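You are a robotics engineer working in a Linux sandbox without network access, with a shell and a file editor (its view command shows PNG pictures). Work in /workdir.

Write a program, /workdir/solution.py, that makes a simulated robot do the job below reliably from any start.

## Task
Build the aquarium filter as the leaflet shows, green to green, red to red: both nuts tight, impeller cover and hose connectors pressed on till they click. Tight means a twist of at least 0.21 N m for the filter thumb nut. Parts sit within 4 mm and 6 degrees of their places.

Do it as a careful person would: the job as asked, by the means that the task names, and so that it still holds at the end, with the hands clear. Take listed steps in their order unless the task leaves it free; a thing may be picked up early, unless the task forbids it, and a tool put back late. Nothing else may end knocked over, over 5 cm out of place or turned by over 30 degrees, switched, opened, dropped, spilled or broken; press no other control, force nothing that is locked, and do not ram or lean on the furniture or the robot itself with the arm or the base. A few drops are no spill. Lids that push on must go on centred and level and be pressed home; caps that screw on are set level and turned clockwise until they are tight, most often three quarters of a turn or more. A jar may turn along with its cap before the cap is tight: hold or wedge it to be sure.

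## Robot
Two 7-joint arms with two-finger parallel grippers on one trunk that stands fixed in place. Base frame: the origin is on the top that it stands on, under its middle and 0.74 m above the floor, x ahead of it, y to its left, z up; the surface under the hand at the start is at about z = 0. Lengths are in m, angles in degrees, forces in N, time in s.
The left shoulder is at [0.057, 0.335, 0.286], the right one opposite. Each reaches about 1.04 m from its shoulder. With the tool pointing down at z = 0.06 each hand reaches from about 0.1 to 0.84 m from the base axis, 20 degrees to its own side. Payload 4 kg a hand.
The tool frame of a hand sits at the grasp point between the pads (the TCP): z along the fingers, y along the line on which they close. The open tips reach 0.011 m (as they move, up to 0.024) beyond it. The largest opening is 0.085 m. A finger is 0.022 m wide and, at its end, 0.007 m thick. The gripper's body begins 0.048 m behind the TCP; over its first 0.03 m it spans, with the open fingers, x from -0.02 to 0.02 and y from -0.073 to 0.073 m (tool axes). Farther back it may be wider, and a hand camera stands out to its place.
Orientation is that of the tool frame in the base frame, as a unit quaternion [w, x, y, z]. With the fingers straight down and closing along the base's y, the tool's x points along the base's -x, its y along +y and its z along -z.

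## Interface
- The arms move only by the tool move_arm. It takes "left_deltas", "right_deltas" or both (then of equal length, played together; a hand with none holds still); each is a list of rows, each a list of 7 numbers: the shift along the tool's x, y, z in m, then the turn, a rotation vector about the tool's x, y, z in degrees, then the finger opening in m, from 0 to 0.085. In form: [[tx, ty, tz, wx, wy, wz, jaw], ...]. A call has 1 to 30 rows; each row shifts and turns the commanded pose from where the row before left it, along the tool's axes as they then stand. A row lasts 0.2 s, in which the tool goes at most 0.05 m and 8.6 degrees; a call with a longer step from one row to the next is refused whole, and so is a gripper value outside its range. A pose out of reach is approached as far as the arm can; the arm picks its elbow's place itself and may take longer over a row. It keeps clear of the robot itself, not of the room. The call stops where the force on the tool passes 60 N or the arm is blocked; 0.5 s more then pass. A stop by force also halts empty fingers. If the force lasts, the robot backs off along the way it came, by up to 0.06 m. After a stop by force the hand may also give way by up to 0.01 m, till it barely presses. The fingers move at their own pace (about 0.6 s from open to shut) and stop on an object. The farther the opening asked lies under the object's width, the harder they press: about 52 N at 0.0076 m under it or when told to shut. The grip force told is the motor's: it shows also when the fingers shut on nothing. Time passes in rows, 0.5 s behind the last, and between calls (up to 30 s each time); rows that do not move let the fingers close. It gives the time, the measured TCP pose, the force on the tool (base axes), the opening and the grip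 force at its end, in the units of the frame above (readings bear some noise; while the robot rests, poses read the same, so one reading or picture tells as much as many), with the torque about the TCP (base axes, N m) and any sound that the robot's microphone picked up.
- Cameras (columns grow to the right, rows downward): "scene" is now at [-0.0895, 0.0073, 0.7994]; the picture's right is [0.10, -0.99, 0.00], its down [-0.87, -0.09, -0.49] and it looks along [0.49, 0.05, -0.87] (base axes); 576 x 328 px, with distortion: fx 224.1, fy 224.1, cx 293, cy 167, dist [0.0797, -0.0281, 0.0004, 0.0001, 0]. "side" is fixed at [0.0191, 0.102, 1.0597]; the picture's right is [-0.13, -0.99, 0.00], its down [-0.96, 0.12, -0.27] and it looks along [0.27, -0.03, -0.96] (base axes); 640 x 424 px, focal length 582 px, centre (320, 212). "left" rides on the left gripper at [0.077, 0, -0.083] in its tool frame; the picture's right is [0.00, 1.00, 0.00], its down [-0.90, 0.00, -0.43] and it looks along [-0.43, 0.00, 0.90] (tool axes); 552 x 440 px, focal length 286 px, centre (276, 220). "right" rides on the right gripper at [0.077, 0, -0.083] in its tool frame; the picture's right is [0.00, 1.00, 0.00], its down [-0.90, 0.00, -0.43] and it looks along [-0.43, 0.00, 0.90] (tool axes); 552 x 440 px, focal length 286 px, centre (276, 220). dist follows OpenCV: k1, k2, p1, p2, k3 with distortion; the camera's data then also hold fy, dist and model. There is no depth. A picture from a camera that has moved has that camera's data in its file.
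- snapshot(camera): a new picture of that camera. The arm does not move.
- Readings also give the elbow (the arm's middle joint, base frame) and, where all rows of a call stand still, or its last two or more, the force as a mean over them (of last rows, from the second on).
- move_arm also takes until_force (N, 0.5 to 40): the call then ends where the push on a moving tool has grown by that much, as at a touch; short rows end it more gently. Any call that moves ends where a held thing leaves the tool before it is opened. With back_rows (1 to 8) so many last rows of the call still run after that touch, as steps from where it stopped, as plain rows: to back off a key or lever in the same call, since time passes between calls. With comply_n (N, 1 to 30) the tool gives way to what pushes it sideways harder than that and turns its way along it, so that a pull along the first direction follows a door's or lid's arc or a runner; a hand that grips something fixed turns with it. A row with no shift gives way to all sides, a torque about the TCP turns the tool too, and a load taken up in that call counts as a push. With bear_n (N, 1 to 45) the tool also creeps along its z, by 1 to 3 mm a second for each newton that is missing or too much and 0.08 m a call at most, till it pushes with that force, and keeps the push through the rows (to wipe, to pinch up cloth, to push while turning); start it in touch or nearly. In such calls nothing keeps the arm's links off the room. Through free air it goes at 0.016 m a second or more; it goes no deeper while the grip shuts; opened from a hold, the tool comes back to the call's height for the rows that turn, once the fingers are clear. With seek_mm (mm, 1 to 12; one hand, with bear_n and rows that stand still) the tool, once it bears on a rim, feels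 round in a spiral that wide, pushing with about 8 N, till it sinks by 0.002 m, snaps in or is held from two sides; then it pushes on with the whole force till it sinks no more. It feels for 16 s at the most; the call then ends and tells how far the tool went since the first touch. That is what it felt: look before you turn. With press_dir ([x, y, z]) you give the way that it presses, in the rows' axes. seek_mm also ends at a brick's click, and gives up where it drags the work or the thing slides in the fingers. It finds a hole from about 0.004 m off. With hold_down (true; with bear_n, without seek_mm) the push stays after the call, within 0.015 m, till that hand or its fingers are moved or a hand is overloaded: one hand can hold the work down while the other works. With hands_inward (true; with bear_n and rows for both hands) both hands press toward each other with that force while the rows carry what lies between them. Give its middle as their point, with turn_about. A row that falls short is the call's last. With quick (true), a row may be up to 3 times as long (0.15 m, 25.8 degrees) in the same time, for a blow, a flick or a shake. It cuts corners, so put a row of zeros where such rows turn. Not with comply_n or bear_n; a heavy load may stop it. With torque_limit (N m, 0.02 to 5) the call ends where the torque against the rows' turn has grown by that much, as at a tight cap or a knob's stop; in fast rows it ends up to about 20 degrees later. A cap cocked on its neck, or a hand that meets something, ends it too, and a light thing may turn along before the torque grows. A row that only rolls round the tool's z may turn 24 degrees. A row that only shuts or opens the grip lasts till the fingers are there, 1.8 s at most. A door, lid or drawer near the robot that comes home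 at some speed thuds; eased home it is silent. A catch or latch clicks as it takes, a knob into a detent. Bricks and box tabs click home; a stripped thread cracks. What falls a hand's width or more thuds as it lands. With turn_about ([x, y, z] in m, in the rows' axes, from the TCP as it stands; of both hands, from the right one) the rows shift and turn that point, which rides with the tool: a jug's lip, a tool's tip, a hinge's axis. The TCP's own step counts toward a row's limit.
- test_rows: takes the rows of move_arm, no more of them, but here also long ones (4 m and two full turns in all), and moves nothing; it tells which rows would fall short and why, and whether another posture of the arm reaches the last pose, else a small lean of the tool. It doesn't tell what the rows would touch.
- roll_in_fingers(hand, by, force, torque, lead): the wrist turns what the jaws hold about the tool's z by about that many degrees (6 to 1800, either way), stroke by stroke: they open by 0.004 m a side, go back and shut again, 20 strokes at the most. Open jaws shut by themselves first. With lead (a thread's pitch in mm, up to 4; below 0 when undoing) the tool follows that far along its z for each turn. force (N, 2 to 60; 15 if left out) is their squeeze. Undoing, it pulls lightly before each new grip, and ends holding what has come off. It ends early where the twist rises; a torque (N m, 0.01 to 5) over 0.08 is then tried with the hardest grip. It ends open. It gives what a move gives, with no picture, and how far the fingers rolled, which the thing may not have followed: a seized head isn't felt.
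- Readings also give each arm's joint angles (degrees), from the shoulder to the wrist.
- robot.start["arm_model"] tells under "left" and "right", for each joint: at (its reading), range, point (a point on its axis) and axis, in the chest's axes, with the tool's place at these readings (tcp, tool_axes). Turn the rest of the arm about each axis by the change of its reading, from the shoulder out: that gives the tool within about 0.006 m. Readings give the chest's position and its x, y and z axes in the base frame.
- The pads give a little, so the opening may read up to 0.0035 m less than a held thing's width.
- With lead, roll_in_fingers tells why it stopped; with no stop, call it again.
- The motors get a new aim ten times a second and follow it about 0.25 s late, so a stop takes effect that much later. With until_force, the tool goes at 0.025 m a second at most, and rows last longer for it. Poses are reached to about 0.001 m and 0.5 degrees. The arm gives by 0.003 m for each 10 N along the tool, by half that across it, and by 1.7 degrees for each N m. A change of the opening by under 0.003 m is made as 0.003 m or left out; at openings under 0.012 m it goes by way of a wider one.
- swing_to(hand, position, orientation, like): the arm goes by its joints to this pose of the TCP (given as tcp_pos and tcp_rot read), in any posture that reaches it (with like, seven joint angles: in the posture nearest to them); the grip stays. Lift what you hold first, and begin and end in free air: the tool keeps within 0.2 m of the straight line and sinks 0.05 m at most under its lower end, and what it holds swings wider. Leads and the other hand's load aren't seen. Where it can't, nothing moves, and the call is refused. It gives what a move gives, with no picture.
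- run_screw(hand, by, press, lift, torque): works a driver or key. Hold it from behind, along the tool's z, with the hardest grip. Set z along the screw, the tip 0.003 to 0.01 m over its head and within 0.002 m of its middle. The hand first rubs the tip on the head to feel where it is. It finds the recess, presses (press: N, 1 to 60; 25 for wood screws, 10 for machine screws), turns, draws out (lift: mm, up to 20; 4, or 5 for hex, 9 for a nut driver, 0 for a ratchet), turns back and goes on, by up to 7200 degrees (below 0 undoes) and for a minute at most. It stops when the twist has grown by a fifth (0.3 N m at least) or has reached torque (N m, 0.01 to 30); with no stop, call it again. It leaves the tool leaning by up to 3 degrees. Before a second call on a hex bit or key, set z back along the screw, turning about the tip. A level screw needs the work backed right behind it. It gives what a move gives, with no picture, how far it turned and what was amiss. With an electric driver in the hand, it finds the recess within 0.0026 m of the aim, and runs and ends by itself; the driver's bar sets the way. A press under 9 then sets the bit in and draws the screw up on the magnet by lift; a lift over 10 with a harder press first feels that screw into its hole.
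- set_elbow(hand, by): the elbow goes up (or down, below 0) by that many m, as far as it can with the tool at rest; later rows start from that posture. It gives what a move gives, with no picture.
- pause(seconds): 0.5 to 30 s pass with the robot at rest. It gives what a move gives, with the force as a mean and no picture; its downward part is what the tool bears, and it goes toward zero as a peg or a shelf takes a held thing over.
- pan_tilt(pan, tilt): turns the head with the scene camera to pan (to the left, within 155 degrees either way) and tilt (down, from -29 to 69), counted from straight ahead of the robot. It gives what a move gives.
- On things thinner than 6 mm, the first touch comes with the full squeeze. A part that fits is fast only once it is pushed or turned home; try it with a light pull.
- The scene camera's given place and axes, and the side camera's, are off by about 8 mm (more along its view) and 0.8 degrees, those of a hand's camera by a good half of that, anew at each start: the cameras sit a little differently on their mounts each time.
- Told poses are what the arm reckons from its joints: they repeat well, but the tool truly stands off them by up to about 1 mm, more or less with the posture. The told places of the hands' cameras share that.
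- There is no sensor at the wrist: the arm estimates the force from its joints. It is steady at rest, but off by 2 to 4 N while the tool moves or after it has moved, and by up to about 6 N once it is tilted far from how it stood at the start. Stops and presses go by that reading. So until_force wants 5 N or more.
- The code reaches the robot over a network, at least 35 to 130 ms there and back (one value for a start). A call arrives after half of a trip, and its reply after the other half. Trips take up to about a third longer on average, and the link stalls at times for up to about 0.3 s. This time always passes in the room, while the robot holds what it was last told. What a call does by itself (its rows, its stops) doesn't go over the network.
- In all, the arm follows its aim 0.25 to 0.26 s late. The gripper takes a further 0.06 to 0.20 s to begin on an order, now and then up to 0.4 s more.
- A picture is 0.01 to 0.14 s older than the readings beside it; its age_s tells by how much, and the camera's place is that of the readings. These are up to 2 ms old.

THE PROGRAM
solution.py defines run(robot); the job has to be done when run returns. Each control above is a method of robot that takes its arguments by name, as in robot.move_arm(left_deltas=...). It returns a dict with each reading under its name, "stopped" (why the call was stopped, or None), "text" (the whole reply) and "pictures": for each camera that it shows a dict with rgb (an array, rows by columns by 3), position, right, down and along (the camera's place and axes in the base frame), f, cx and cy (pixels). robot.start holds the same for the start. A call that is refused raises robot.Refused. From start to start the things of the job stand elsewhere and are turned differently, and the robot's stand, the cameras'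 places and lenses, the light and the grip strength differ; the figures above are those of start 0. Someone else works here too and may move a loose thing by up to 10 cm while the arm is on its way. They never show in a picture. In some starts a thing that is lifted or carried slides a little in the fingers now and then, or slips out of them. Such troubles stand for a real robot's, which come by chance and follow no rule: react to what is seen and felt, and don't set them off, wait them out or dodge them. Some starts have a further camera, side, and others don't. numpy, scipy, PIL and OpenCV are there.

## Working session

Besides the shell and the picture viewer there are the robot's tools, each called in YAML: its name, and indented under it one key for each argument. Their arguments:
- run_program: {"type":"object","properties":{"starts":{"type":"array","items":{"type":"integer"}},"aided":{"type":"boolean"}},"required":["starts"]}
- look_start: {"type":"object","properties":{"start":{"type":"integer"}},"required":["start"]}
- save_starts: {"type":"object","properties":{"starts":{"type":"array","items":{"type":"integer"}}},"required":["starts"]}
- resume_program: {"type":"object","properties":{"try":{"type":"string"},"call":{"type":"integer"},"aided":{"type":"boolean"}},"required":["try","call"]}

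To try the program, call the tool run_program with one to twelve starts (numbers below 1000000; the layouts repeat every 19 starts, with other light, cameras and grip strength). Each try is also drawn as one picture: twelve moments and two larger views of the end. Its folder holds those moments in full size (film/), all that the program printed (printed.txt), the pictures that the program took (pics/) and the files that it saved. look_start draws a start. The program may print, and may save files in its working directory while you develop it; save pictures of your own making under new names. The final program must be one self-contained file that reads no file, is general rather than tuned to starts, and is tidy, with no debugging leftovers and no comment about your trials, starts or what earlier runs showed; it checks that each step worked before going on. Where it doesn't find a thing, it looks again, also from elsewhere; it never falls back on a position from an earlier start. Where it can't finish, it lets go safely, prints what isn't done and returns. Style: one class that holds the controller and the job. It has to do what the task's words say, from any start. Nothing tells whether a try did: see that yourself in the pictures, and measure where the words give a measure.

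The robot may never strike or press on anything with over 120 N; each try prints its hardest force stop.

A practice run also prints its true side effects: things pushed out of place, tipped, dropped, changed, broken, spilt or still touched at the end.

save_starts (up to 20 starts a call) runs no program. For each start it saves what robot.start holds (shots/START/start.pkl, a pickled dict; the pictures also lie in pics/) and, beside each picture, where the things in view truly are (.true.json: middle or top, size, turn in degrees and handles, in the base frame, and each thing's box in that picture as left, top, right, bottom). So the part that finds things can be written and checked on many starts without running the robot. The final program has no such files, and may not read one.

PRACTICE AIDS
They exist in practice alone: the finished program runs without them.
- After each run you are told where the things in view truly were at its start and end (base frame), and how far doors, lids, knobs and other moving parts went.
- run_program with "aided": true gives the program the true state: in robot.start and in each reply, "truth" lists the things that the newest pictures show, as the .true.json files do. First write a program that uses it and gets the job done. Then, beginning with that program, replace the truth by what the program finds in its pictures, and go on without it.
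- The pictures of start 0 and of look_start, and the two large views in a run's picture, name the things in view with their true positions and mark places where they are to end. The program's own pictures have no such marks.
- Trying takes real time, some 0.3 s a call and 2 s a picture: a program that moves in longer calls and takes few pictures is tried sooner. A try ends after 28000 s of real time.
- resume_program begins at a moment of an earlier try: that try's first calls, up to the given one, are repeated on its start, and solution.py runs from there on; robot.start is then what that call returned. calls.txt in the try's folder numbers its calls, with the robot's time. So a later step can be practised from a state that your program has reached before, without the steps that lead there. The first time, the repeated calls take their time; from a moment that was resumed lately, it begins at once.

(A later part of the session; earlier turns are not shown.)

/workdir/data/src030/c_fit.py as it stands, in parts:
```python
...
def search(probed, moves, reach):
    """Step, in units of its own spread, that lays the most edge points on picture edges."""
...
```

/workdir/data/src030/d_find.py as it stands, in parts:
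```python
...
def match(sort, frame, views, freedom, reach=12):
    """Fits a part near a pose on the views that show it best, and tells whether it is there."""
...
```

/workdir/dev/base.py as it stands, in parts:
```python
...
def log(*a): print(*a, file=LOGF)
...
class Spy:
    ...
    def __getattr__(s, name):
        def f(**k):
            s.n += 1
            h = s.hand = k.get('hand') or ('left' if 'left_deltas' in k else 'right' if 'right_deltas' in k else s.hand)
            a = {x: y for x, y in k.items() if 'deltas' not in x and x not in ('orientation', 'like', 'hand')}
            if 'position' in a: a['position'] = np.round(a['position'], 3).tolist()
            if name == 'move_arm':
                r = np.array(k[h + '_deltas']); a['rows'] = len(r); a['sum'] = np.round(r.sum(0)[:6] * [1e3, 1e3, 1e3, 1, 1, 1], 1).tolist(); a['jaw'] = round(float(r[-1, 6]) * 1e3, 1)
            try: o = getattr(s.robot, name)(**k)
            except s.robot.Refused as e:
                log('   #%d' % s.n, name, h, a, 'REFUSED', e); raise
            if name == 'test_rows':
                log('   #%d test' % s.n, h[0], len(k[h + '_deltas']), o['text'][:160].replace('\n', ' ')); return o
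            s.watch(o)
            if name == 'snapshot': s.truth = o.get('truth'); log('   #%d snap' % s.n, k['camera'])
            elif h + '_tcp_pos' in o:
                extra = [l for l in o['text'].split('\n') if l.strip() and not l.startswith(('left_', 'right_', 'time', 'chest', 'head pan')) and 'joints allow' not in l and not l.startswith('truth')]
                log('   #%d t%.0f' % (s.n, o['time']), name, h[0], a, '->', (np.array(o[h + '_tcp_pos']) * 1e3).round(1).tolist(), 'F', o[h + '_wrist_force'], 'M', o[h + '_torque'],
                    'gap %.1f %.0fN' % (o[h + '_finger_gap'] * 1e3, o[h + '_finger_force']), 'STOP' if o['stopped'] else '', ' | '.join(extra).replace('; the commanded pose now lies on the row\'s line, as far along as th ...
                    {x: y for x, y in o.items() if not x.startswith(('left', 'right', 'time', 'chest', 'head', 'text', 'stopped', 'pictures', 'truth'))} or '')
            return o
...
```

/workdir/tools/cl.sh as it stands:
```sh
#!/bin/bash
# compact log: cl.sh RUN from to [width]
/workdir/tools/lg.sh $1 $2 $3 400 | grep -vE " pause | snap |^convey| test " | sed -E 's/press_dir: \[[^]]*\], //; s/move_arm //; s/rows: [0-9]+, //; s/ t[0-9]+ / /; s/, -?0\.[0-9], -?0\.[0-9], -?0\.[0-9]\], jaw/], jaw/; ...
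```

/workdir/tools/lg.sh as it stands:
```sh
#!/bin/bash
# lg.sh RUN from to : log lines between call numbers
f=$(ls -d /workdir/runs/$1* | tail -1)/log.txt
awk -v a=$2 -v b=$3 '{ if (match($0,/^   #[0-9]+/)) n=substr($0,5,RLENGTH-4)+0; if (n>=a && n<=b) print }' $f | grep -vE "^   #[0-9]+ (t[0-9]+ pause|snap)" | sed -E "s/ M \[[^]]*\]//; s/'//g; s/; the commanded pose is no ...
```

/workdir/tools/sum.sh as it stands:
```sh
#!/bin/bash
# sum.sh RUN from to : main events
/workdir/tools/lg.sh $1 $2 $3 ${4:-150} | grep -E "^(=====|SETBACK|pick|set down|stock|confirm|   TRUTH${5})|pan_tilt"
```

```bash
cd /workdir; for r in 155 165; do grep -nE "passe[sd]|60 N|backed" runs/030_start$r/log.txt | cut -c1-600; done; echo; tools/cl.sh 030_start157 340 356 330
```

```text
794:   #569 t1450 move_arm l {'rows': 1, 'sum': [0.0, 0.0, 0.0, 0.0, 0.0, 0.0], 'jaw': 5.0} -> [310.0, -139.8, 47.7] F [-0.3, 2.0, -1.4] M [-0.37, -0.09, 0.02] gap 15.3 49N STOP stops so far: 1, the hardest at 60 N | stopped in row 1 (left hand): the force on the tool passed its limit at 60 N (the readings are from after the stop); the commanded pose is now the measured one {'stops so far': '1, the hardest at 60 N'}
795:   #570 t1451 move_arm l {'until_force': 7, 'rows': 6, 'sum': [0.0, 0.0, -30.0, 0.0, 0.0, 0.0], 'jaw': 5.0} -> [310.3, -140.3, 77.6] F [0.2, 2.5, -0.3] M [-0.41, 0.14, -0.12] gap 15.3 51N  stops so far: 1, the hardest at 60 N {'stops so far': '1, the hardest at 60 N'}
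796:   #571 t1452 pause l {'seconds': 0.5} -> [310.2, -140.1, 77.1] F [0.3, 2.4, -0.4] M [-0.4, 0.15, -0.13] gap 15.3 51N  stops so far: 1, the hardest at 60 N {'stops so far': '1, the hardest at 60 N'}
800:   #574 t1458 move_arm l {'rows': 22, 'sum': [-282.9, 72.1, -115.1, 0.3, -1.2, 26.5], 'jaw': 5.0} -> [168.9, 87.5, 196.6] F [-1.1, 0.9, -1.7] M [-0.13, -0.23, 0.05] gap 15.3 51N  stops so far: 1, the hardest at 60 N {'stops so far': '1, the hardest at 60 N'}
802:   #575 t1459 move_arm l {'rows': 1, 'sum': [-0.2, 0.0, -6.6, 0.0, 0.0, 0.0], 'jaw': 5.0} -> [169.2, 88.0, 203.0] F [-0.9, 1.6, -1.2] M [-0.28, -0.09, -0.01] gap 15.3 51N  stops so far: 1, the hardest at 60 N {'stops so far': '1, the hardest at 60 N'}
803:   #576 t1460 pause l {'seconds': 0.5} -> [169.1, 88.0, 202.8] F [-0.9, 1.6, -1.2] M [-0.28, -0.08, -0.02] gap 15.3 51N  stops so far: 1, the hardest at 60 N {'stops so far': '1, the hardest at 60 N'}
807:   #578 t1463 move_arm l {'until_force': 12, 'rows': 1, 'sum': [1.5, 0.5, 26.0, -0.0, -0.1, 0.1], 'jaw': 5.0} -> [168.2, 87.3, 177.2] F [0.3, 2.0, -0.6] M [-0.33, 0.11, 0.02] gap 15.3 51N  stops so far: 1, the hardest at 60 N {'stops so far': '1, the hardest at 60 N'}
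808:   #579 t1464 pause l {'seconds': 0.5} -> [168.4, 87.1, 177.5] F [0.2, 1.9, -0.6] M [-0.33, 0.1, 0.03] gap 15.3 51N  stops so far: 1, the hardest at 60 N {'stops so far': '1, the hardest at 60 N'}
812:   #581 t1466 move_arm l {'rows': 1, 'sum': [0.1, -0.1, 4.0, -0.0, -0.1, -0.0], 'jaw': 5.0} -> [168.6, 86.8, 173.1] F [0.1, 2.6, -0.7] M [-0.44, 0.05, 0.04] gap 15.3 51N  stops so far: 1, the hardest at 60 N {'stops so far': '1, the hardest at 60 N'}
814:   #582 t1469 move_arm l {'until_force': 6, 'rows': 14, 'sum': [0.3, -0.0, 13.4, 0.0, 0.0, 0.0], 'jaw': 5.0} -> [168.4, 87.4, 163.7] F [0.1, 3.0, -0.4] M [-0.43, -0.18, -0.06] gap 15.3 51N STOP stops so far: 1, the hardest at 60 N | stopped in row 13 (left hand): the force on the tool changed by as much as was asked {'stops so far': '1, the hardest at 60 N'}
816:   #583 t1470 move_arm l {'rows': 1, 'sum': [-0.6, 0.9, -4.0, 0.0, 0.0, 0.0], 'jaw': 5.0} -> [168.5, 87.5, 168.1] F [0.3, 3.6, -1.2] M [-0.56, -0.12, -0.13] gap 15.3 52N  stops so far: 1, the hardest at 60 N {'stops so far': '1, the hardest at 60 N'}
817:   #584 t1472 move_arm l {'until_force': 5, 'rows': 10, 'sum': [0.2, -0.0, 10.0, 0.0, 0.0, 0.0], 'jaw': 5.0} -> [168.2, 87.9, 164.3] F [-0.2, 2.2, -0.3] M [-0.31, -0.33, 0.03] gap 15.3 51N STOP stops so far: 1, the hardest at 60 N | stopped in row 6 (left hand): the force on the tool changed by as much as was asked {'stops so far': '1, the hardest at 60 N'}
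818:   #585 t1473 move_arm l {'rows': 1, 'sum': [0.9, -1.7, -3.4, 0.0, 0.0, 0.0], 'jaw': 5.0} -> [169.7, 87.1, 167.8] F [-1.7, 0.7, -0.3] M [-0.24, -0.36, -0.12] gap 15.3 51N  stops so far: 1, the hardest at 60 N {'stops so far': '1, the hardest at 60 N'}
819:   #586 t1474 move_arm l {'until_force': 5, 'rows': 10, 'sum': [0.2, -0.0, 10.0, 0.0, 0.0, 0.0], 'jaw': 5.0} -> [169.7, 86.9, 166.4] F [-1.8, 1.5, 0.0] M [-0.33, -0.38, -0.07] gap 15.3 51N STOP stops so far: 1, the hardest at 60 N | stopped in row 4 (left hand): the force on the tool changed by as much as was asked {'stops so far': '1, the hardest at 60 N'}
820:   #587 t1475 move_arm l {'rows': 1, 'sum': [-1.0, 0.0, -1.3, 0.0, 0.0, 0.0], 'jaw': 5.0} -> [169.2, 87.7, 167.4] F [-2.2, 1.4, 0.5] M [-0.32, -0.48, -0.13] gap 15.3 51N  stops so far: 1, the hardest at 60 N {'stops so far': '1, the hardest at 60 N'}
821:   #588 t1476 move_arm l {'until_force': 5, 'rows': 10, 'sum': [0.2, -0.0, 10.0, 0.0, 0.0, 0.0], 'jaw': 5.0} -> [169.6, 87.4, 166.7] F [-2.1, 1.7, 0.8] M [-0.29, -0.44, -0.08] gap 15.3 51N STOP stops so far: 1, the hardest at 60 N | stopped in row 5 (left hand): the force on the tool changed by as much as was asked {'stops so far': '1, the hardest at 60 N'}
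822:   #589 t1477 move_arm l {'rows': 1, 'sum': [1.0, 1.7, -1.0, 0.0, 0.0, 0.0], 'jaw': 5.0} -> [167.4, 86.9, 167.4] F [-1.4, 1.9, 0.2] M [-0.27, -0.25, -0.09] gap 15.3 51N  stops so far: 1, the hardest at 60 N {'stops so far': '1, the hardest at 60 N'}
823:   #590 t1479 move_arm l {'until_force': 5, 'rows': 10, 'sum': [0.2, -0.0, 10.0, 0.0, 0.0, 0.0], 'jaw': 5.0} -> [167.3, 86.6, 166.7] F [-1.2, 1.8, 1.4] M [-0.26, -0.2, -0.08] gap 15.3 51N STOP stops so far: 1, the hardest at 60 N | stopped in row 4 (left hand): the force on the tool changed by as much as was asked {'stops so far': '1, the hardest at 60 N'}
824:   #591 t1480 move_arm l {'rows': 1, 'sum': [-1.5, -0.9, -1.0, 0.0, 0.0, 0.0], 'jaw': 5.0} -> [168.6, 88.3, 167.4] F [-1.7, 1.9, 0.5] M [-0.29, -0.27, -0.11] gap 15.3 51N  stops so far: 1, the hardest at 60 N {'stops so far': '1, the hardest at 60 N'}
825:   #592 t1482 move_arm l {'until_force': 5, 'rows': 10, 'sum': [0.2, -0.0, 10.0, 0.0, 0.0, 0.0], 'jaw': 5.0} -> [168.4, 87.6, 164.3] F [-0.8, 2.5, 0.5] M [-0.48, 0.0, 0.07] gap 15.3 51N STOP stops so far: 1, the hardest at 60 N | stopped in row 7 (left hand): the force on the tool changed by as much as was asked {'stops so far': '1, the hardest at 60 N'}
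826:   #593 t1482 move_arm l {'rows': 1, 'sum': [1.9, 0.0, -3.4, 0.0, 0.0, 0.0], 'jaw': 5.0} -> [168.5, 86.6, 167.8] F [-1.2, 2.0, -0.7] M [-0.46, -0.05, -0.11] gap 15.3 51N  stops so far: 1, the hardest at 60 N {'stops so far': '1, the hardest at 60 N'}
827:   #594 t1484 move_arm l {'until_force': 5, 'rows': 10, 'sum': [0.2, -0.0, 10.0, 0.0, 0.0, 0.0], 'jaw': 5.0} -> [168.6, 86.4, 166.2] F [-1.3, 2.3, 0.2] M [-0.49, -0.04, -0.02] gap 15.3 51N STOP stops so far: 1, the hardest at 60 N | stopped in row 4 (left hand): the force on the tool changed by as much as was asked {'stops so far': '1, the hardest at 60 N'}
828:   #595 t1485 move_arm l {'rows': 1, 'sum': [-1.9, 1.5, -1.5, 0.0, 0.0, 0.0], 'jaw': 5.0} -> [166.8, 88.3, 167.6] F [-0.7, 1.0, 0.1] M [-0.21, -0.02, -0.02] gap 15.3 52N  stops so far: 1, the hardest at 60 N {'stops so far': '1, the hardest at 60 N'}
829:   #596 t1486 move_arm l {'until_force': 5, 'rows': 10, 'sum': [0.2, -0.0, 10.0, 0.0, 0.0, 0.0], 'jaw': 5.0} -> [167.1, 87.7, 166.6] F [0.0, 1.8, 1.1] M [-0.32, 0.22, 0.07] gap 15.3 51N STOP stops so far: 1, the hardest at 60 N | stopped in row 5 (left hand): the force on the tool changed by as much as was asked {'stops so far': '1, the hardest at 60 N'}
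830:   #597 t1487 move_arm l {'rows': 1, 'sum': [1.7, -2.9, -1.1, 0.0, 0.0, 0.0], 'jaw': 5.0} -> [170.0, 86.7, 167.5] F [0.6, 0.5, -0.2] M [-0.19, 0.3, 0.0] gap 15.3 51N  stops so far: 1, the hardest at 60 N {'stops so far': '1, the hardest at 60 N'}
831:   #598 t1489 move_arm l {'until_force': 5, 'rows': 10, 'sum': [0.2, -0.0, 10.0, 0.0, 0.0, 0.0], 'jaw': 5.0} -> [170.0, 86.4, 166.5] F [0.4, 0.3, -0.3] M [-0.11, 0.27, 0.06] gap 15.3 51N STOP stops so far: 1, the hardest at 60 N | stopped in row 4 (left hand): the force on the tool changed by as much as was asked {'stops so far': '1, the hardest at 60 N'}
832:   #599 t1490 move_arm l {'rows': 1, 'sum': [-1.7, 0.0, -1.2, 0.0, 0.0, 0.0], 'jaw': 5.0} -> [170.2, 88.7, 167.4] F [0.0, 0.0, -1.1] M [-0.07, 0.13, 0.01] gap 15.3 51N  stops so far: 1, the hardest at 60 N {'stops so far': '1, the hardest at 60 N'}
833:   #600 t1491 move_arm l {'until_force': 5, 'rows': 10, 'sum': [0.2, -0.0, 10.0, 0.0, 0.0, 0.0], 'jaw': 5.0} -> [169.8, 88.0, 166.3] F [-0.9, 0.1, -0.5] M [-0.03, -0.01, -0.02] gap 15.3 51N STOP stops so far: 1, the hardest at 60 N | stopped in row 5 (left hand): the force on the tool changed by as much as was asked {'stops so far': '1, the hardest at 60 N'}
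834:   #601 t1492 move_arm l {'rows': 1, 'sum': [1.7, 2.9, -1.4, 0.0, 0.0, 0.0], 'jaw': 5.0} -> [167.3, 86.0, 167.4] F [-0.9, -0.1, -0.7] M [0.01, 0.07, -0.05] gap 15.3 51N  stops so far: 1, the hardest at 60 N {'stops so far': '1, the hardest at 60 N'}
835:   #602 t1494 move_arm l {'until_force': 5, 'rows': 10, 'sum': [0.2, -0.0, 10.0, 0.0, 0.0, 0.0], 'jaw': 5.0} -> [167.5, 86.1, 166.5] F [-1.1, 0.6, -1.2] M [-0.08, -0.01, 0.02] gap 15.3 50N STOP stops so far: 1, the hardest at 60 N | stopped in row 4 (left hand): the force on the tool changed by as much as was asked {'stops so far': '1, the hardest at 60 N'}
836:   #603 t1494 move_arm l {'rows': 1, 'sum': [-2.6, -1.5, -1.1, 0.0, 0.0, 0.0], 'jaw': 5.0} -> [168.6, 89.2, 167.3] F [-0.5, 0.9, -0.1] M [-0.32, -0.09, 0.0] gap 15.3 51N  stops so far: 1, the hardest at 60 N {'stops so far': '1, the hardest at 60 N'}
837:   #604 t1496 move_arm l {'until_force': 5, 'rows': 10, 'sum': [0.2, -0.0, 10.0, 0.0, 0.0, 0.0], 'jaw': 5.0} -> [168.6, 89.1, 166.1] F [-1.2, 0.4, -0.1] M [-0.18, -0.19, 0.03] gap 15.3 51N STOP stops so far: 1, the hardest at 60 N | stopped in row 4 (left hand): the force on the tool changed by as much as was asked {'stops so far': '1, the hardest at 60 N'}
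838:   #605 t1497 move_arm l {'rows': 1, 'sum': [3.4, 0.0, -1.7, 0.0, 0.0, 0.0], 'jaw': 5.0} -> [168.8, 85.7, 167.8] F [-0.9, 0.7, -0.7] M [-0.17, 0.02, 0.06] gap 15.3 51N  stops so far: 1, the hardest at 60 N {'stops so far': '1, the hardest at 60 N'}
839:   #606 t1498 move_arm l {'until_force': 5, 'rows': 10, 'sum': [0.2, -0.0, 10.0, 0.0, 0.0, 0.0], 'jaw': 5.0} -> [168.5, 85.5, 166.5] F [-0.5, 2.3, -1.0] M [-0.39, 0.03, 0.05] gap 15.3 51N STOP stops so far: 1, the hardest at 60 N | stopped in row 5 (left hand): the force on the tool changed by as much as was asked {'stops so far': '1, the hardest at 60 N'}
840:   #607 t1499 move_arm l {'rows': 1, 'sum': [-1.7, -0.0, 0.8, 0.0, 0.0, 0.0], 'jaw': 5.0} -> [168.9, 87.1, 166.4] F [-0.7, 1.0, 1.5] M [-0.38, 0.08, 0.0] gap 15.3 51N  stops so far: 1, the hardest at 60 N {'stops so far': '1, the hardest at 60 N'}
841:   #608 t1510 move_arm l {'bear_n': 8, 'press_dir': [0.02445544432368904, -0.0006009667633720485, 0.999700740262745], 'seek_mm': 3.5, 'rows': 5, 'sum': [0.0, 0.0, 0.0, 0.0, 0.0, 0.0], 'jaw': 5.0} -> [167.9, 88.6, 161.0] F [-0.4, 2.7, -0.7] M [-0.43, -0.07, 0.09] gap 15.3 51N STOP the left tool went since the first touch: [-0.0012, 0.0016, -0.0054] | stops so far: 1, the hardest at 60 N | stopped in row 5 (left hand): it sank and bears again, or is held from two sides; the commanded pose is now the measured one {'the left tool went since the first touch': [-0.0012, 0.0016, -0.0054], 'stops 
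842:   #609 t1512 move_arm l {'until_force': 5, 'rows': 4, 'sum': [0.2, -0.0, 4.0, 0.0, 0.0, 0.0], 'jaw': 5.0} -> [167.9, 88.6, 161.0] F [-0.8, 2.6, -0.3] M [-0.39, -0.04, 0.11] gap 15.3 51N STOP stops so far: 1, the hardest at 60 N | stopped in row 4 (left hand): the force on the tool changed by as much as was asked {'stops so far': '1, the hardest at 60 N'}
844:   #610 t1513 move_arm l {'until_force': 6, 'rows': 7, 'sum': [0.3, -0.0, 6.8, 0.0, 0.0, 0.0], 'jaw': 5.0} -> [168.0, 88.6, 161.0] F [-1.0, 2.4, -0.3] M [-0.41, -0.05, 0.12] gap 15.3 51N STOP stops so far: 1, the hardest at 60 N | stopped in row 3 (left hand): the force on the tool changed by as much as was asked {'stops so far': '1, the hardest at 60 N'}
845:   #611 t1514 move_arm l {'bear_n': 10, 'press_dir': [-0.2828083850884241, 0.11734048537497499, 0.9519719679778615], 'rows': 5, 'sum': [0.9, 0.0, -0.0, 0.0, 0.0, 0.0], 'jaw': 5.0} -> [167.8, 88.5, 160.9] F [0.4, 5.3, 10.3] M [-0.32, -0.1, 0.13] gap 15.3 51N  stops so far: 1, the hardest at 60 N {'stops so far': '1, the hardest at 60 N'}
846:   #612 t1516 move_arm l {'bear_n': 15, 'press_dir': [-0.28163990199712063, 0.12122969123618194, 0.9518310394002878], 'rows': 5, 'sum': [0.8, -0.2, -0.0, 0.0, 0.0, 0.0], 'jaw': 5.0} -> [167.8, 88.6, 160.9] F [0.3, 5.4, 17.9] M [-0.29, -0.09, 0.14] gap 15.3 51N  stops so far: 1, the hardest at 60 N {'stops so far': '1, the hardest at 60 N'}
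847:   #613 t1518 move_arm l {'bear_n': 20, 'press_dir': [-0.2856934891638876, 0.12251192061081127, 0.95045781576965], 'rows': 5, 'sum': [0.9, -0.2, -0.0, 0.0, 0.0, 0.0], 'jaw': 5.0} -> [168.0, 88.5, 159.4] F [0.3, 5.7, 22.8] M [-0.19, -0.07, 0.16] gap 15.3 51N  stops so far: 1, the hardest at 60 N {'stops so far': '1, the hardest at 60 N'}
848:   #614 t1519 move_arm l {'bear_n': 25, 'press_dir': [-0.28562753802597557, 0.12268304778121443, 0.950455564089312], 'rows': 5, 'sum': [0.8, 0.0, -0.0, 0.0, 0.0, 0.0], 'jaw': 5.0} -> [168.0, 87.3, 158.8] F [0.6, 3.5, 27.6] M [-0.18, -0.1, 0.15] gap 15.3 51N  stops so far: 1, the hardest at 60 N {'stops so far': '1, the hardest at 60 N'}
849:   #615 t1521 move_arm l {'bear_n': 30, 'press_dir': [-0.28861673245928526, 0.12469620416028589, 0.9492898600598983], 'rows': 5, 'sum': [-0.4, -0.0, 0.0, 0.0, 0.0, 0.0], 'jaw': 5.0} -> [167.8, 86.9, 158.0] F [0.8, 2.9, 31.8] M [-0.14, -0.13, 0.15] gap 15.3 51N  stops so far: 1, the hardest at 60 N {'stops so far': '1, the hardest at 60 N'}
850:   #616 t1523 move_arm l {'bear_n': 35, 'press_dir': [-0.29283827324300926, 0.12550973333581292, 0.9478887342731876], 'rows': 5, 'sum': [-0.8, -0.2, 0.0, 0.0, 0.0, 0.0], 'jaw': 5.0} -> [168.1, 87.2, 153.7] F [2.4, 0.2, 30.2] M [-0.29, -0.01, 0.16] gap 15.3 51N  heard: snap | stops so far: 1, the hardest at 60 N {'heard': 'snap', 'stops so far': '1, the hardest at 60 N'}
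852:   #617 t1523 move_arm l {'rows': 1, 'sum': [2.7, -1.2, -8.6, 0.0, 0.0, 0.0], 'jaw': 5.0} -> [168.4, 87.2, 153.7] F [1.0, -0.8, 8.6] M [-0.51, 0.08, 0.15] gap 15.3 51N  stops so far: 1, the hardest at 60 N {'stops so far': '1, the hardest at 60 N'}
853:   #618 t1524 move_arm l {'rows': 1, 'sum': [0.8, -0.3, -2.4, 0.0, 0.0, 0.0], 'jaw': 5.0} -> [168.4, 87.1, 153.7] F [1.0, -0.2, 3.6] M [-0.53, 0.06, 0.15] gap 15.3 51N  stops so far: 1, the hardest at 60 N {'stops so far': '1, the hardest at 60 N'}
856:   #619 t1526 move_arm l {'rows': 1, 'sum': [0.0, 0.0, 0.0, 0.0, 0.0, 0.0], 'jaw': 22.3} -> [168.3, 87.2, 153.7] F [0.2, 1.7, -0.3] M [-0.29, 0.12, 0.15] gap 22.8 0N  stops so far: 1, the hardest at 60 N {'stops so far': '1, the hardest at 60 N'}
857:   #620 t1527 move_arm l {'rows': 3, 'sum': [-0.8, 0.1, -30.0, 0.0, 0.0, 0.0], 'jaw': 22.3} -> [167.3, 89.2, 182.5] F [-1.2, 0.8, -0.9] M [-0.16, -0.23, -0.16] gap 22.8 0N  stops so far: 1, the hardest at 60 N {'stops so far': '1, the hardest at 60 N'}
858:   #621 t1528 move_arm l {'rows': 1, 'sum': [-1.0, 0.1, -30.0, 0.0, 0.0, 0.0], 'jaw': 85.0} -> [167.7, 88.6, 211.7] F [1.2, 0.7, -0.7] M [-0.13, 0.25, -0.04] gap 84.9 0N  stops so far: 1, the hardest at 60 N {'stops so far': '1, the hardest at 60 N'}
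859:   #622 t1530 move_arm l {'rows': 3, 'sum': [-2.6, 0.3, -80.0, 0.0, 0.0, 0.0], 'jaw': 85.0} -> [167.5, 88.6, 292.0] F [-1.3, 0.5, -0.2] M [-0.03, -0.13, -0.15] gap 84.9 0N  stops so far: 1, the hardest at 60 N {'stops so far': '1, the hardest at 60 N'}
962:   #709 t1795 move_arm r {'rows': 1, 'sum': [0.0, 0.0, 0.0, 0.0, 0.0, 0.0], 'jaw': 5.0} -> [249.0, -498.9, 47.6] F [1.4, 0.1, 2.6] M [0.42, 0.26, 0.08] gap 15.2 52N STOP stops so far: 1, the hardest at 60 N | stopped in row 1 (right hand): the force on the tool passed its limit at 60 N (the readings are from after the stop); the commanded pose is now the measured one {'stops so far': '1, the hardest at 60 N'}
963:   #710 t1797 move_arm r {'until_force': 7, 'rows': 6, 'sum': [0.0, 0.0, -30.0, 0.0, 0.0, 0.0], 'jaw': 5.0} -> [248.9, -499.1, 77.0] F [0.4, -0.5, -1.7] M [0.66, 0.12, -0.04] gap 15.2 52N  stops so far: 1, the hardest at 60 N {'stops so far': '1, the hardest at 60 N'}
964:   #711 t1798 pause r {'seconds': 0.5} -> [248.9, -499.1, 76.8] F [0.3, -0.6, -1.7] M [0.67, 0.1, -0.05] gap 15.2 52N  stops so far: 1, the hardest at 60 N {'stops so far': '1, the hardest at 60 N'}
969:   #715 t1803 move_arm r {'rows': 22, 'sum': [134.4, -271.3, -119.3, -0.1, -1.7, -41.3], 'jaw': 5.0} -> [287.1, -192.7, 196.6] F [1.5, -0.9, -0.6] M [0.42, 0.07, -0.08] gap 15.2 52N  stops so far: 1, the hardest at 60 N {'stops so far': '1, the hardest at 60 N'}
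971:   #716 t1804 move_arm r {'rows': 1, 'sum': [-0.0, -0.1, -6.6, -0.0, -0.0, 0.0], 'jaw': 5.0} -> [288.0, -192.9, 203.2] F [0.4, 0.6, -1.6] M [0.34, 0.1, -0.1] gap 15.2 51N  stops so far: 1, the hardest at 60 N {'stops so far': '1, the hardest at 60 N'}
972:   #717 t1805 pause r {'seconds': 0.5} -> [287.8, -193.0, 202.9] F [0.5, 0.7, -1.6] M [0.33, 0.12, -0.1] gap 15.2 52N  stops so far: 1, the hardest at 60 N {'stops so far': '1, the hardest at 60 N'}
976:   #719 t1808 move_arm r {'until_force': 12, 'rows': 1, 'sum': [1.0, 0.1, 26.0, -0.1, -0.5, -0.1], 'jaw': 5.0} -> [287.1, -192.7, 176.9] F [0.9, -0.2, 0.3] M [0.53, 0.17, 0.19] gap 15.2 52N  stops so far: 1, the hardest at 60 N {'stops so far': '1, the hardest at 60 N'}
977:   #720 t1809 pause r {'seconds': 0.5} -> [287.1, -192.6, 176.9] F [0.9, -0.2, 0.4] M [0.53, 0.17, 0.19] gap 15.2 51N  stops so far: 1, the hardest at 60 N {'stops so far': '1, the hardest at 60 N'}
981:   #722 t1812 move_arm r {'rows': 1, 'sum': [-0.1, 0.2, 3.9, -0.1, 0.1, 0.0], 'jaw': 5.0} -> [287.0, -192.4, 173.6] F [1.0, -0.5, 0.4] M [0.52, 0.15, 0.08] gap 15.2 51N  stops so far: 1, the hardest at 60 N {'stops so far': '1, the hardest at 60 N'}
983:   #723 t1816 move_arm r {'until_force': 6, 'rows': 14, 'sum': [0.5, 0.1, 13.8, 0.0, 0.0, 0.0], 'jaw': 5.0} -> [286.8, -192.5, 161.8] F [0.5, 0.0, -0.7] M [0.59, 0.01, -0.05] gap 15.2 52N STOP stops so far: 1, the hardest at 60 N | stopped in row 14 (right hand): the force on the tool changed by as much as was asked {'stops so far': '1, the hardest at 60 N'}
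985:   #724 t1817 move_arm r {'until_force': 6, 'rows': 8, 'sum': [0.3, 0.0, 7.5, 0.0, 0.0, 0.0], 'jaw': 5.0} -> [286.8, -192.5, 161.8] F [0.6, -0.2, -0.2] M [0.59, 0.04, -0.06] gap 15.2 52N STOP stops so far: 1, the hardest at 60 N | stopped in row 4 (right hand): the force on the tool changed by as much as was asked {'stops so far': '1, the hardest at 60 N'}
986:   #725 t1818 move_arm r {'bear_n': 10, 'press_dir': [-0.3046910932514798, -0.055400435341498785, 0.9508386453322115], 'rows': 5, 'sum': [0.0, 0.0, 0.0, 0.0, 0.0, 0.0], 'jaw': 5.0} -> [287.0, -192.8, 160.4] F [0.3, 3.0, 9.9] M [0.69, -0.02, -0.06] gap 15.2 52N  stops so far: 1, the hardest at 60 N {'stops so far': '1, the hardest at 60 N'}
987:   #726 t1820 move_arm r {'bear_n': 15, 'press_dir': [-0.3119621680514771, -0.05073866815356292, 0.9487387381458738], 'rows': 5, 'sum': [0.0, -0.4, 0.0, 0.0, 0.0, 0.0], 'jaw': 5.0} -> [286.8, -192.7, 160.0] F [1.1, 2.0, 14.6] M [0.53, 0.18, 0.02] gap 15.2 52N  stops so far: 1, the hardest at 60 N {'stops so far': '1, the hardest at 60 N'}
988:   #727 t1822 move_arm r {'bear_n': 20, 'press_dir': [-0.3114338762018858, -0.051656298661722944, 0.9488627759388811], 'rows': 5, 'sum': [0.1, -0.2, -0.0, 0.0, 0.0, 0.0], 'jaw': 5.0} -> [286.6, -193.0, 158.8] F [2.8, 3.1, 19.2] M [0.58, 0.13, 0.05] gap 15.2 52N  stops so far: 1, the hardest at 60 N {'stops so far': '1, the hardest at 60 N'}
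989:   #728 t1823 move_arm r {'bear_n': 25, 'press_dir': [-0.3155193438479707, -0.05202836716616838, 0.9474917375195251], 'rows': 5, 'sum': [0.5, -0.2, -0.0, 0.0, 0.0, 0.0], 'jaw': 5.0} -> [286.6, -192.9, 156.3] F [2.8, 2.9, 18.4] M [0.48, 0.03, 0.07] gap 15.2 52N  stops so far: 1, the hardest at 60 N {'stops so far': '1, the hardest at 60 N'}
990:   #729 t1825 move_arm r {'bear_n': 30, 'press_dir': [-0.31740948731653396, -0.05197122324868464, 0.9468633530322579], 'rows': 5, 'sum': [0.4, -0.2, -0.0, 0.0, 0.0, 0.0], 'jaw': 5.0} -> [286.1, -192.9, 154.2] F [2.5, 5.1, 30.1] M [0.52, 0.0, 0.12] gap 15.2 52N  heard: snap | stops so far: 1, the hardest at 60 N {'heard': 'snap', 'stops so far': '1, the hardest at 60 N'}
992:   #730 t1826 move_arm r {'rows': 1, 'sum': [2.9, 0.5, -8.5, 0.0, 0.0, 0.0], 'jaw': 5.0} -> [286.2, -192.8, 154.2] F [3.4, 0.5, 8.6] M [0.39, 0.09, 0.21] gap 15.2 52N  stops so far: 1, the hardest at 60 N {'stops so far': '1, the hardest at 60 N'}
993:   #731 t1826 move_arm r {'rows': 1, 'sum': [0.8, 0.1, -2.4, 0.0, 0.0, 0.0], 'jaw': 5.0} -> [286.2, -192.8, 154.2] F [4.7, 1.1, 2.1] M [0.38, 0.08, 0.19] gap 15.2 51N  stops so far: 1, the hardest at 60 N {'stops so far': '1, the hardest at 60 N'}
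996:   #732 t1828 move_arm r {'rows': 1, 'sum': [0.0, 0.0, 0.0, 0.0, 0.0, 0.0], 'jaw': 22.2} -> [284.3, -193.0, 154.1] F [1.3, -0.2, -0.3] M [0.52, -0.07, 0.09] gap 21.6 0N  stops so far: 1, the hardest at 60 N {'stops so far': '1, the hardest at 60 N'}
997:   #733 t1829 move_arm r {'rows': 3, 'sum': [-0.6, -0.2, -30.0, 0.0, 0.0, 0.0], 'jaw': 22.2} -> [284.8, -193.2, 183.6] F [1.6, -0.4, -0.5] M [0.39, 0.13, -0.15] gap 21.6 0N  stops so far: 1, the hardest at 60 N {'stops so far': '1, the hardest at 60 N'}
998:   #734 t1830 move_arm r {'rows': 1, 'sum': [-0.6, -0.2, -30.0, 0.0, 0.0, 0.0], 'jaw': 85.0} -> [285.2, -192.9, 213.9] F [1.6, -0.3, -1.1] M [0.52, 0.13, -0.07] gap 85.2 0N  stops so far: 1, the hardest at 60 N {'stops so far': '1, the hardest at 60 N'}
999:   #735 t1832 move_arm r {'rows': 3, 'sum': [-1.7, -0.5, -80.0, 0.0, 0.0, 0.0], 'jaw': 85.0} -> [286.1, -191.9, 294.6] F [1.7, 0.2, -1.4] M [0.57, 0.29, -0.16] gap 85.2 0N  stops so far: 1, the hardest at 60 N {'stops so far': '1, the hardest at 60 N'}

load nut score 0.60 fill 0.99 n 73 tries 1 change (-0.00 0.04 -0.11 | 0.01 0.04 -0.00) ERR -0.5 -0.5 0.1 tilt 0/0
track case score 0.79 fill 0.95 n 395 (0.11 -1.26 -0.14 | -0.04 0.02 0.09) [191.7 -30.2 -0.1 yaw -82.2 tilt 0.1] ERR -0.2 -0.3 -0.1 tilt 0/0 
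#342 l {u12 [-0.9 0.1 26.2] jaw: 23.0} -> [206.7 -139.4 156.9] F [0.3 1.2 2.3] gap 27.6 30N   
load nut score 0.58 fill 0.99 n 73 tries 1 change (-0.06 0.01 0.02 | 0.00 0.22 -0.00) ERR -0.3 -0.4 0.6 tilt 0/0
track case score 0.78 fill 0.93 n 315 (-0.16 -0.31 0.09 | -0.05 0.00 0.02) [191.4 -30.1 0.1 yaw -82.2 tilt 0.1] ERR -0.5 -0.2 0.1 tilt 0/0 
#345 l {[-0.0 -0.2 4.0] jaw: 23.0} -> [207.3 -138.7 152.4] F [-0.1 -0.2 2.1] gap 27.6 29N   
at (-0.68 -0.55 18.36 | -0.16 0.08 0.23)
#346 l {u6 [0.1 0.0 11.4] jaw: 23.0} -> [206.7 -139.1 142.4] F [2.2 -0.5 0.7] gap 27.6 29N   
at (-0.05 -0.22 8.36 | -0.16 0.08 0.23)
#347 l {[0.0 0.0 0.0] jaw: 35.0} -> [206.8 -139.1 142.3] F [2.7 -0.9 1.2] gap 35.5 0N   
at (-0.15 -0.21 8.26 | -0.16 0.08 0.23)
#348 l {[-0.1 0.0 -0.4] jaw: 35.0} -> [206.6 -139.0 142.3] F [2.0 -0.3 1.5] gap 35.5 0N   
#349 roll_in_fingers l {by: 1800 force: 15 torque: 0.3 lead: 2.0} -> [206.9 -139.0 142.7] F [0.4 -1.7 1.5] gap 40.8 0N  fingers rolled: 1010.0 | strokes: 6 {fingers rolled: 1010.0 strokes: 6}
#350 roll_in_fingers l {by: 1800 force: 15 torque: 0.3 lead: 2.0} -> [206.7 -139.9 143.9] F [1.8 0.6 -0.2] gap 40.3 0N  fingers rolled: 900.0 | strokes: 6 {fingers rolled: 900.0 strokes: 6}
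#351 roll_in_fingers l {by: 1800 force: 15 torque: 0.3 lead: 2.0} -> [205.5 -139.7 146.8] F [1.9 -2.6 1.5] gap 0.0 49N STOP fingers rolled: 234.0 | strokes: 3 | stopped: the grip shut on nothing {fingers rolled: 234.0 strokes: 3}
#352 l {[0.0 0.0 0.0] jaw: 23.0} -> [205.4 -139.7 146.7] F [2.5 -2.5 0.4] gap 22.8 0N   
SETBACK #352 the nut does not run down
TRUTH #354 filter thumb nut now [0.207 -0.139 0.115] -137.0 0 was [0.286 -0.303 0.009]
#354 l {[0.6 -0.3 -53.3] jaw: 23.0} -> [205.9 -139.1 200.3] F [2.8 0.1 0.7] gap 22.8 0N   
#355 l {[0.0 0.0 0.0] jaw: 85.0} -> [205.8 -139.0 200.1] F [2.9 -0.1 0.8] gap 85.2 0N   
#356 swing_to l {position: [0.184 -0.176 0.32]} -> [184.2 -175.9 320.4] F [-0.2 0.8 0.6] gap 85.2 0N   
```

```bash
cd /workdir
sed -i "s/and 'joints allow' not in l/and 'joints allow' not in l and 'stops so far' not in l/; s/'stopped', 'pictures', 'truth'/'stop', 'pictures', 'truth'/" dev/base.py
sed -i -E "s/ ?\|? ?stops so far: [0-9]+, the hardest at [0-9]+ N//; s/,? ?'stops so far': '[^']*'//" runs/030_start1[56]5/log.txt
python3 - <<'E'
import re,glob
out=[]
for f in sorted(glob.glob('/workdir/runs/0[23][067]_*/log.txt')):
    L=[l for l in open(f) if re.match(r'\s+#\d+ t',l)]
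    for a,b in zip(L,L[1:]):
        if "'jaw': 5.0}" in b and "'jaw': 5.0}" not in a and 'move_arm' in a:
            g=lambda l:(eval(re.search(r'-> (\[.*?\])',l)[1])[2],eval(re.search(r' F (\[.*?\])',l)[1])[2])
            out.append('%.1f>%.1f/%.0f%s'%(g(a)[0],g(b)[0],g(b)[1]-g(a)[1],'!' if 'STOP' in b else ''))
print(*sorted(out))
for f in sorted(glob.glob('/workdir/runs/0[23][07]_*/log.txt')):
    L=[l for l in open(f) if re.match(r'\s+#\d+ t',l)]; s=''
    for a,b in zip(L,L[1:]):
        z=lambda l:eval(re.search(r'-> (\[.*?\])',l)[1])[2]
        if 'roll_in' in b: s+=(' || %.1f'%z(a) if 'roll_in' not in a else '')+' %.1f(%s%s)'%(z(b),re.search(r'rolled: (\d+)',b)[1],'T' if 'torque' in b.split('->')[1] else '')
    print(f[-20:-8],s)
E
grep -h "roll_in" runs/030_start152/log.txt | sed 's/.*gap//' | cut -c1-220; tools/sum.sh 030_start157 356 420 150; tools/cl.sh 030_start157 356 420 260 | grep roll_in
```

```text
157.7>158.7/2 159.8>159.6/0 162.0>162.1/0 45.9>47.7/2 46.1>47.7/2 46.2>47.4/2 46.2>47.5/2 46.3>47.3/1 46.3>47.4/2 46.3>47.7/2 46.3>47.7/2 46.3>47.8/1 46.4>46.6/0 46.4>47.6/0 46.4>47.7/1 46.4>47.7/2 46.4>47.9/-2 46.4>48.0/2 46.5>46.8/0 46.5>47.3/0 46.5>47.3/2 46.5>47.4/2 46.5>47.4/3 46.5>47.5/2 46.5>47.6/2 46.5>47.6/2 46.5>47.6/3 46.5>47.7/-2! 46.5>47.7/3 46.5>47.9/5 46.5>48.0/3 46.6>47.2/2 46.6>47.5/3 46.6>47.7/-1 46.6>47.7/1 46.6>47.7/2 46.6>48.1/2 46.7>47.6/1 46.7>47.6/3 46.7>47.6/3 46.7>47.7/4 46.8>47.6/2 46.8>47.6/2! 46.9>47.4/1 46.9>47.4/2 46.9>47.4/2 46.9>47.5/2 46.9>47.6/0 46.9>47.7/-0 46.9>47.7/2 46.9>47.7/4 47.0>47.5/2 47.0>48.0/2 47.1>47.1/0 47.3>47.9/2
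/020_start89 
027_start119  || 140.2 138.4(1010) 135.8(900) 135.8(234T) || 142.0 140.0(860) 137.1(900) 135.5(399T)
027_start120  || 142.1 140.0(980) 138.4(720) 138.2(450T) || 139.9 137.9(990) 135.8(900) 135.5(269T)
027_start121  || 143.0 140.9(930) 139.6(720) 138.1(502T) || 141.8 140.3(1010) 138.8(900) 138.6(244T)
027_start122  || 140.5 139.2(980) 137.5(900) 137.8(270T) || 140.7 139.6(1000) 139.0(900) 138.4(245T)
027_start123 
027_start128  || 140.6 138.0(930) 136.0(720) 135.5(501T) || 140.9 136.9(1010) 134.3(720) 132.6(431T)
030_start152  || 140.9 138.3(990) 135.9(900) 135.7(270T) || 141.1 138.3(1000) 135.3(720) 135.2(424T)
030_start153  || 139.6 136.8(990) 134.4(900) 133.9(270T) || 141.3 139.3(850) 137.5(720) 135.8(604T)
030_start154  || 141.5 139.4(1030) 138.0(900) 137.6(219T) || 141.1 139.4(1000) 138.1(900) 138.2(270T)
030_start155  || 141.8 140.2(870) 138.5(900) 137.8(399T) || 142.4 140.6(890) 139.1(720) 137.6(553T)
030_start156  || 142.5 140.0(850) 137.0(720) 135.3(579T) || 140.3 137.4(1000) 135.6(900) 135.5(270T)
030_start157  || 142.3 142.7(1010) 143.9(900) 146.8(234) || 136.1 135.2(20T) || 140.0 139.2(1030) 139.2(910) 139.9(219T)
030_start160  || 141.5 139.6(980) 137.1(900) 137.4(270T) || 141.8 139.1(1000) 137.9(900) 137.6(245T)
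030_start163  || 140.9 138.2(990) 137.4(720) 135.5(450T) || 140.7 138.9(1020) 137.3(720) 136.5(415T)
030_start164  || 142.1 139.7(980) 136.6(900) 135.3(270T) || 140.4 138.0(1000) 135.9(890) 134.6(270T)
030_start165  || 140.8 139.5(900) 138.5(810) 137.9(450T) || 141.0 138.6(850) 137.9(810) 137.1(476T)
030_start168  || 140.8 138.6(1000) 138.2(720) 136.5(425T) || 142.9 138.7(1030) 136.4(910) 135.2(218T)
030_start169  || 140.4 137.8(960) 136.3(900) 136.0(296T) || 141.9 140.5(950) 138.8(720) 137.6(476T)
 40.8 0N  fingers rolled: 990.0 | strokes: 6 {'fingers rolled': 990.0, 'strokes': 6}
 40.8 0N  fingers rolled: 900.0 | strokes: 6 {'fingers rolled': 900.0, 'strokes': 6}
 40.4 0N STOP fingers rolled: 270.0 | strokes: 4 | stopped: the twist at the wrist rose to the torque asked for {'fingers rolled': 270.0, 'strokes': 4}
 40.8 0N  fingers rolled: 1000.0 | strokes: 6 {'fingers rolled': 1000.0, 'strokes': 6}
 40.8 0N  fingers rolled: 720.0 | strokes: 5 {'fingers rolled': 720.0, 'strokes': 5}
 40.4 0N STOP fingers rolled: 424.0 | strokes: 5 | stopped: the twist at the wrist rose to the torque asked for {'fingers rolled': 424.0, 'strokes': 5}
stock 5s nut [206.5 -139.3 108.4 yaw -82.3 tilt 0.4] ERR -0.5 -0.4 1.9 tilt 0/0;
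stock 5s nut [206.4 -139.6 108.4 yaw -82.3 tilt 0.3] ERR -0.6 -0.6 1.9 tilt 0/0;
pick nut left lean 0 fits cost 2.6 cpu 87
===== nut #397
pick nut left lean 0 fits cost 2.9 cpu 89
#394 roll_in_fingers l {by: 1800 force: 15 torque: 0.3 lead: 2.0} -> [206.3 -139.6 135.2] F [0.7 -0.7 1.5] gap 41.5 0N STOP fingers rolled: 20.0 | strokes: 2 | stopped: the twist at the wrist rose to the torque asked for {fingers rolled: 20.0 strokes: 2}
```

```bash
cd /workdir; tools/cl.sh 030_start154 321 325 260 | grep -v "^load\|^track"; echo; tools/cl.sh 030_start154 394 404 200| grep -v "^load\|^track" | tail -8; tools/sum.sh 030_start154 300 470 100; echo; tools/cl.sh 030_start156 340 348 160; echo; tools/cl.sh 030_start160 539 544 260| grep -v "^load\|^track"
```

```text
#321 r {u12 [8.2 -1.9 21.8 -0.9 -25.1 0.1] jaw: 58.7} -> [24.2 -760.1 191.2] F [1.2 2.5 4.4] gap 60.1 6N   
#324 r {[2.5 0.4 -6.4 0.3 -35.1 -0.1] jaw: 58.7} -> [20.8 -764.5 191.1] F [0.6 -1.7 -1.4] gap 60.5 5N  right hand out of reach approached as far as the arm can: row 4 (row 4: joint 6 at its end (1 is at the shoulder); short by 0.001 m and 3.0 degrees) 
#325 r {[-1.9 -0.3 -3.9 -0.1 -10.4 -0.2] jaw: 58.7} -> [20.7 -764.6 190.9] F [-0.6 -0.7 -1.2] gap 60.5 6N  right hand out of reach approached as far as the arm can: row 1 (row 1: joint 6 at its end (1 is at the shoulder); short by 0.002 m and 5.0 degrees) 
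SETBACK #325 the hand fell short

#400 r {[-60.2 -1.8 -60.9] jaw: 58.7} -> [17.3 -768.1 239.6] F [-0.2 -1.4 -1.3] gap 60.5 5N  right hand out of reach approached as far as the arm can: row 1 (row 1: joint 6 at its end (1 is at the sho
#401 r {[-83.7 -3.3 -86.4] jaw: 58.7} -> [16.8 -769.0 244.1] F [0.3 -0.5 -0.8] gap 60.5 5N  right hand out of reach approached as far as the arm can: row 1 (row 1: joint 6 at its end (1 is at the shou
vault False LOADED
#402 r {[-24.8 -1.3 -25.9] jaw: 58.7} -> [16.7 -769.0 248.2] F [-1.2 -1.5 -1.9] gap 60.5 5N  right hand out of reach approached as far as the arm can: row 1 (row 1: joint 6 at its end (1 is at the sho
#403 r {[-49.5 -2.6 -51.9] jaw: 58.7} -> [16.4 -769.2 251.5] F [1.2 -0.9 -1.9] gap 60.5 5N  right hand out of reach approached as far as the arm can: row 1 (row 1: joint 6 at its end (1 is at the shou
#404 r {[-74.2 -3.7 -79.1] jaw: 58.7} -> [16.0 -769.8 255.6] F [0.0 -1.6 -1.9] gap 60.5 6N  right hand out of reach approached as far as the arm can: row 1 (row 1: joint 6 at its end (1 is at the shou
vault False LOADED
SETBACK #404 the right hand finds no way
SETBACK #325 the hand fell short
set down [190.0 -800.0 -0.3 yaw -150.0 tilt 0.0] 
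SETBACK #404 the right hand finds no way
set down [250.0 -800.0 -0.3 yaw -120.0 tilt 0.0] 
   TRUTH #419 black filter foam now [0.255, -0.796, 0.045] -122.0 0 was [0.329, -0.08, 0.045]
pick black foam right lean 0 fits cost 1.3 cpu 70
   TRUTH #448 black filter foam now [0.025, -0.757, 0.051] 63.0 0 was [0.255, -0.796, 0.045]
confirm black foam  off [-1.  -0.2 -0.2] leeway 0.0035 tilt 0.2 ERR -0.4 0.7 -0.4 tilt 0/0
===== lid #452
pick lid right lean 0 fits cost 1.6 cpu 74

track black foam score 0.73 fill 0.99 n 139 (-0.27 0.11 -0.19 | 0.01 0.01 0.26) [408.6 115.1 -0.5 yaw -158.3 tilt 0.0] ERR 0.6 -0.9 -0.7 tilt 0/0 
#341 l {[0.3 0.1 3.0] jaw: 85.0} -> [408.0 115.2 101.4] F [-0.2 -0.7 3.4] gap 85.3 0N   
#342 l {u8 [-0.0 0.0 22.0] jaw: 85.0} -> [408.3 115.2 78.9] F [-1.3 -0.7 4.2] gap 85.3 0N   
#343 l {[0.0 0.0 0.0] jaw: 58.7} -> [407.3 115.1 79.3] F [0.5 -0.8 2.6] gap 64.8 0N   
SETBACK #343 the fingers missed the black foam
#346 l {[-35.7 161.2 -139.6 -0.4 0.4 112.5] jaw: 58.7} -> [272.9 -25.0 218.9] F [1.6 0.5 2.1] gap 60.5 6N   
#347 l {u12 [-0.6 -0.2 8.7] jaw: 58.7} -> [273.5 -23.7 209.9] F [0.8 -0.3 3.8] gap 60.5 6N   

#539 roll_in_fingers l {by: 1800 force: 15 torque: 0.3 lead: 2.0} -> [195.8 -243.4 137.1] F [0.7 -1.8 1.5] gap 41.0 0N  fingers rolled: 900.0 | strokes: 6 {fingers rolled: 900.0 strokes: 6}
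#540 roll_in_fingers l {by: 1800 force: 15 torque: 0.3 lead: 2.0} -> [195.6 -242.5 137.4] F [-0.4 -1.4 0.2] gap 40.6 0N STOP fingers rolled: 270.0 | strokes: 4 | stopped: the twist at the wrist rose to the torque asked for {fingers rolled: 270.0 strokes: 4}
at (-0.35 0.26 2.78 | 0.38 -0.50 -134.70)
TRUTH #541 filter thumb nut now [0.196 -0.243 0.114] 12.0 0 was [0.341 -0.261 0.009]
#541 l {[0.0 0.0 0.0] jaw: 47.6} -> [195.6 -242.5 137.3] F [-0.5 -1.4 0.0] gap 47.2 0N   
#542 l {[0.1 0.3 -30.0] jaw: 47.6} -> [195.8 -242.4 167.9] F [0.5 -0.8 0.2] gap 47.2 0N   
#543 l {[0.1 0.3 -30.0] jaw: 85.0} -> [196.1 -242.6 168.6] F [0.6 -0.5 -0.4] gap 85.0 0N  left hand out of reach approached as far as the arm can: row 1 (row 1: the arm would meet the other arm; short by 0.029 m and 0.0 degrees) 
#544 l {[0.5 0.7 -28.8] jaw: 85.0} -> [196.1 -242.5 168.5] F [0.7 -0.4 -0.4] gap 85.0 0N  left hand out of reach approached as far as the arm can: row 1 (row 1: the arm would meet the other arm; short by 0.029 m and 0.0 degrees) 
SETBACK #544 the hand fell short
```

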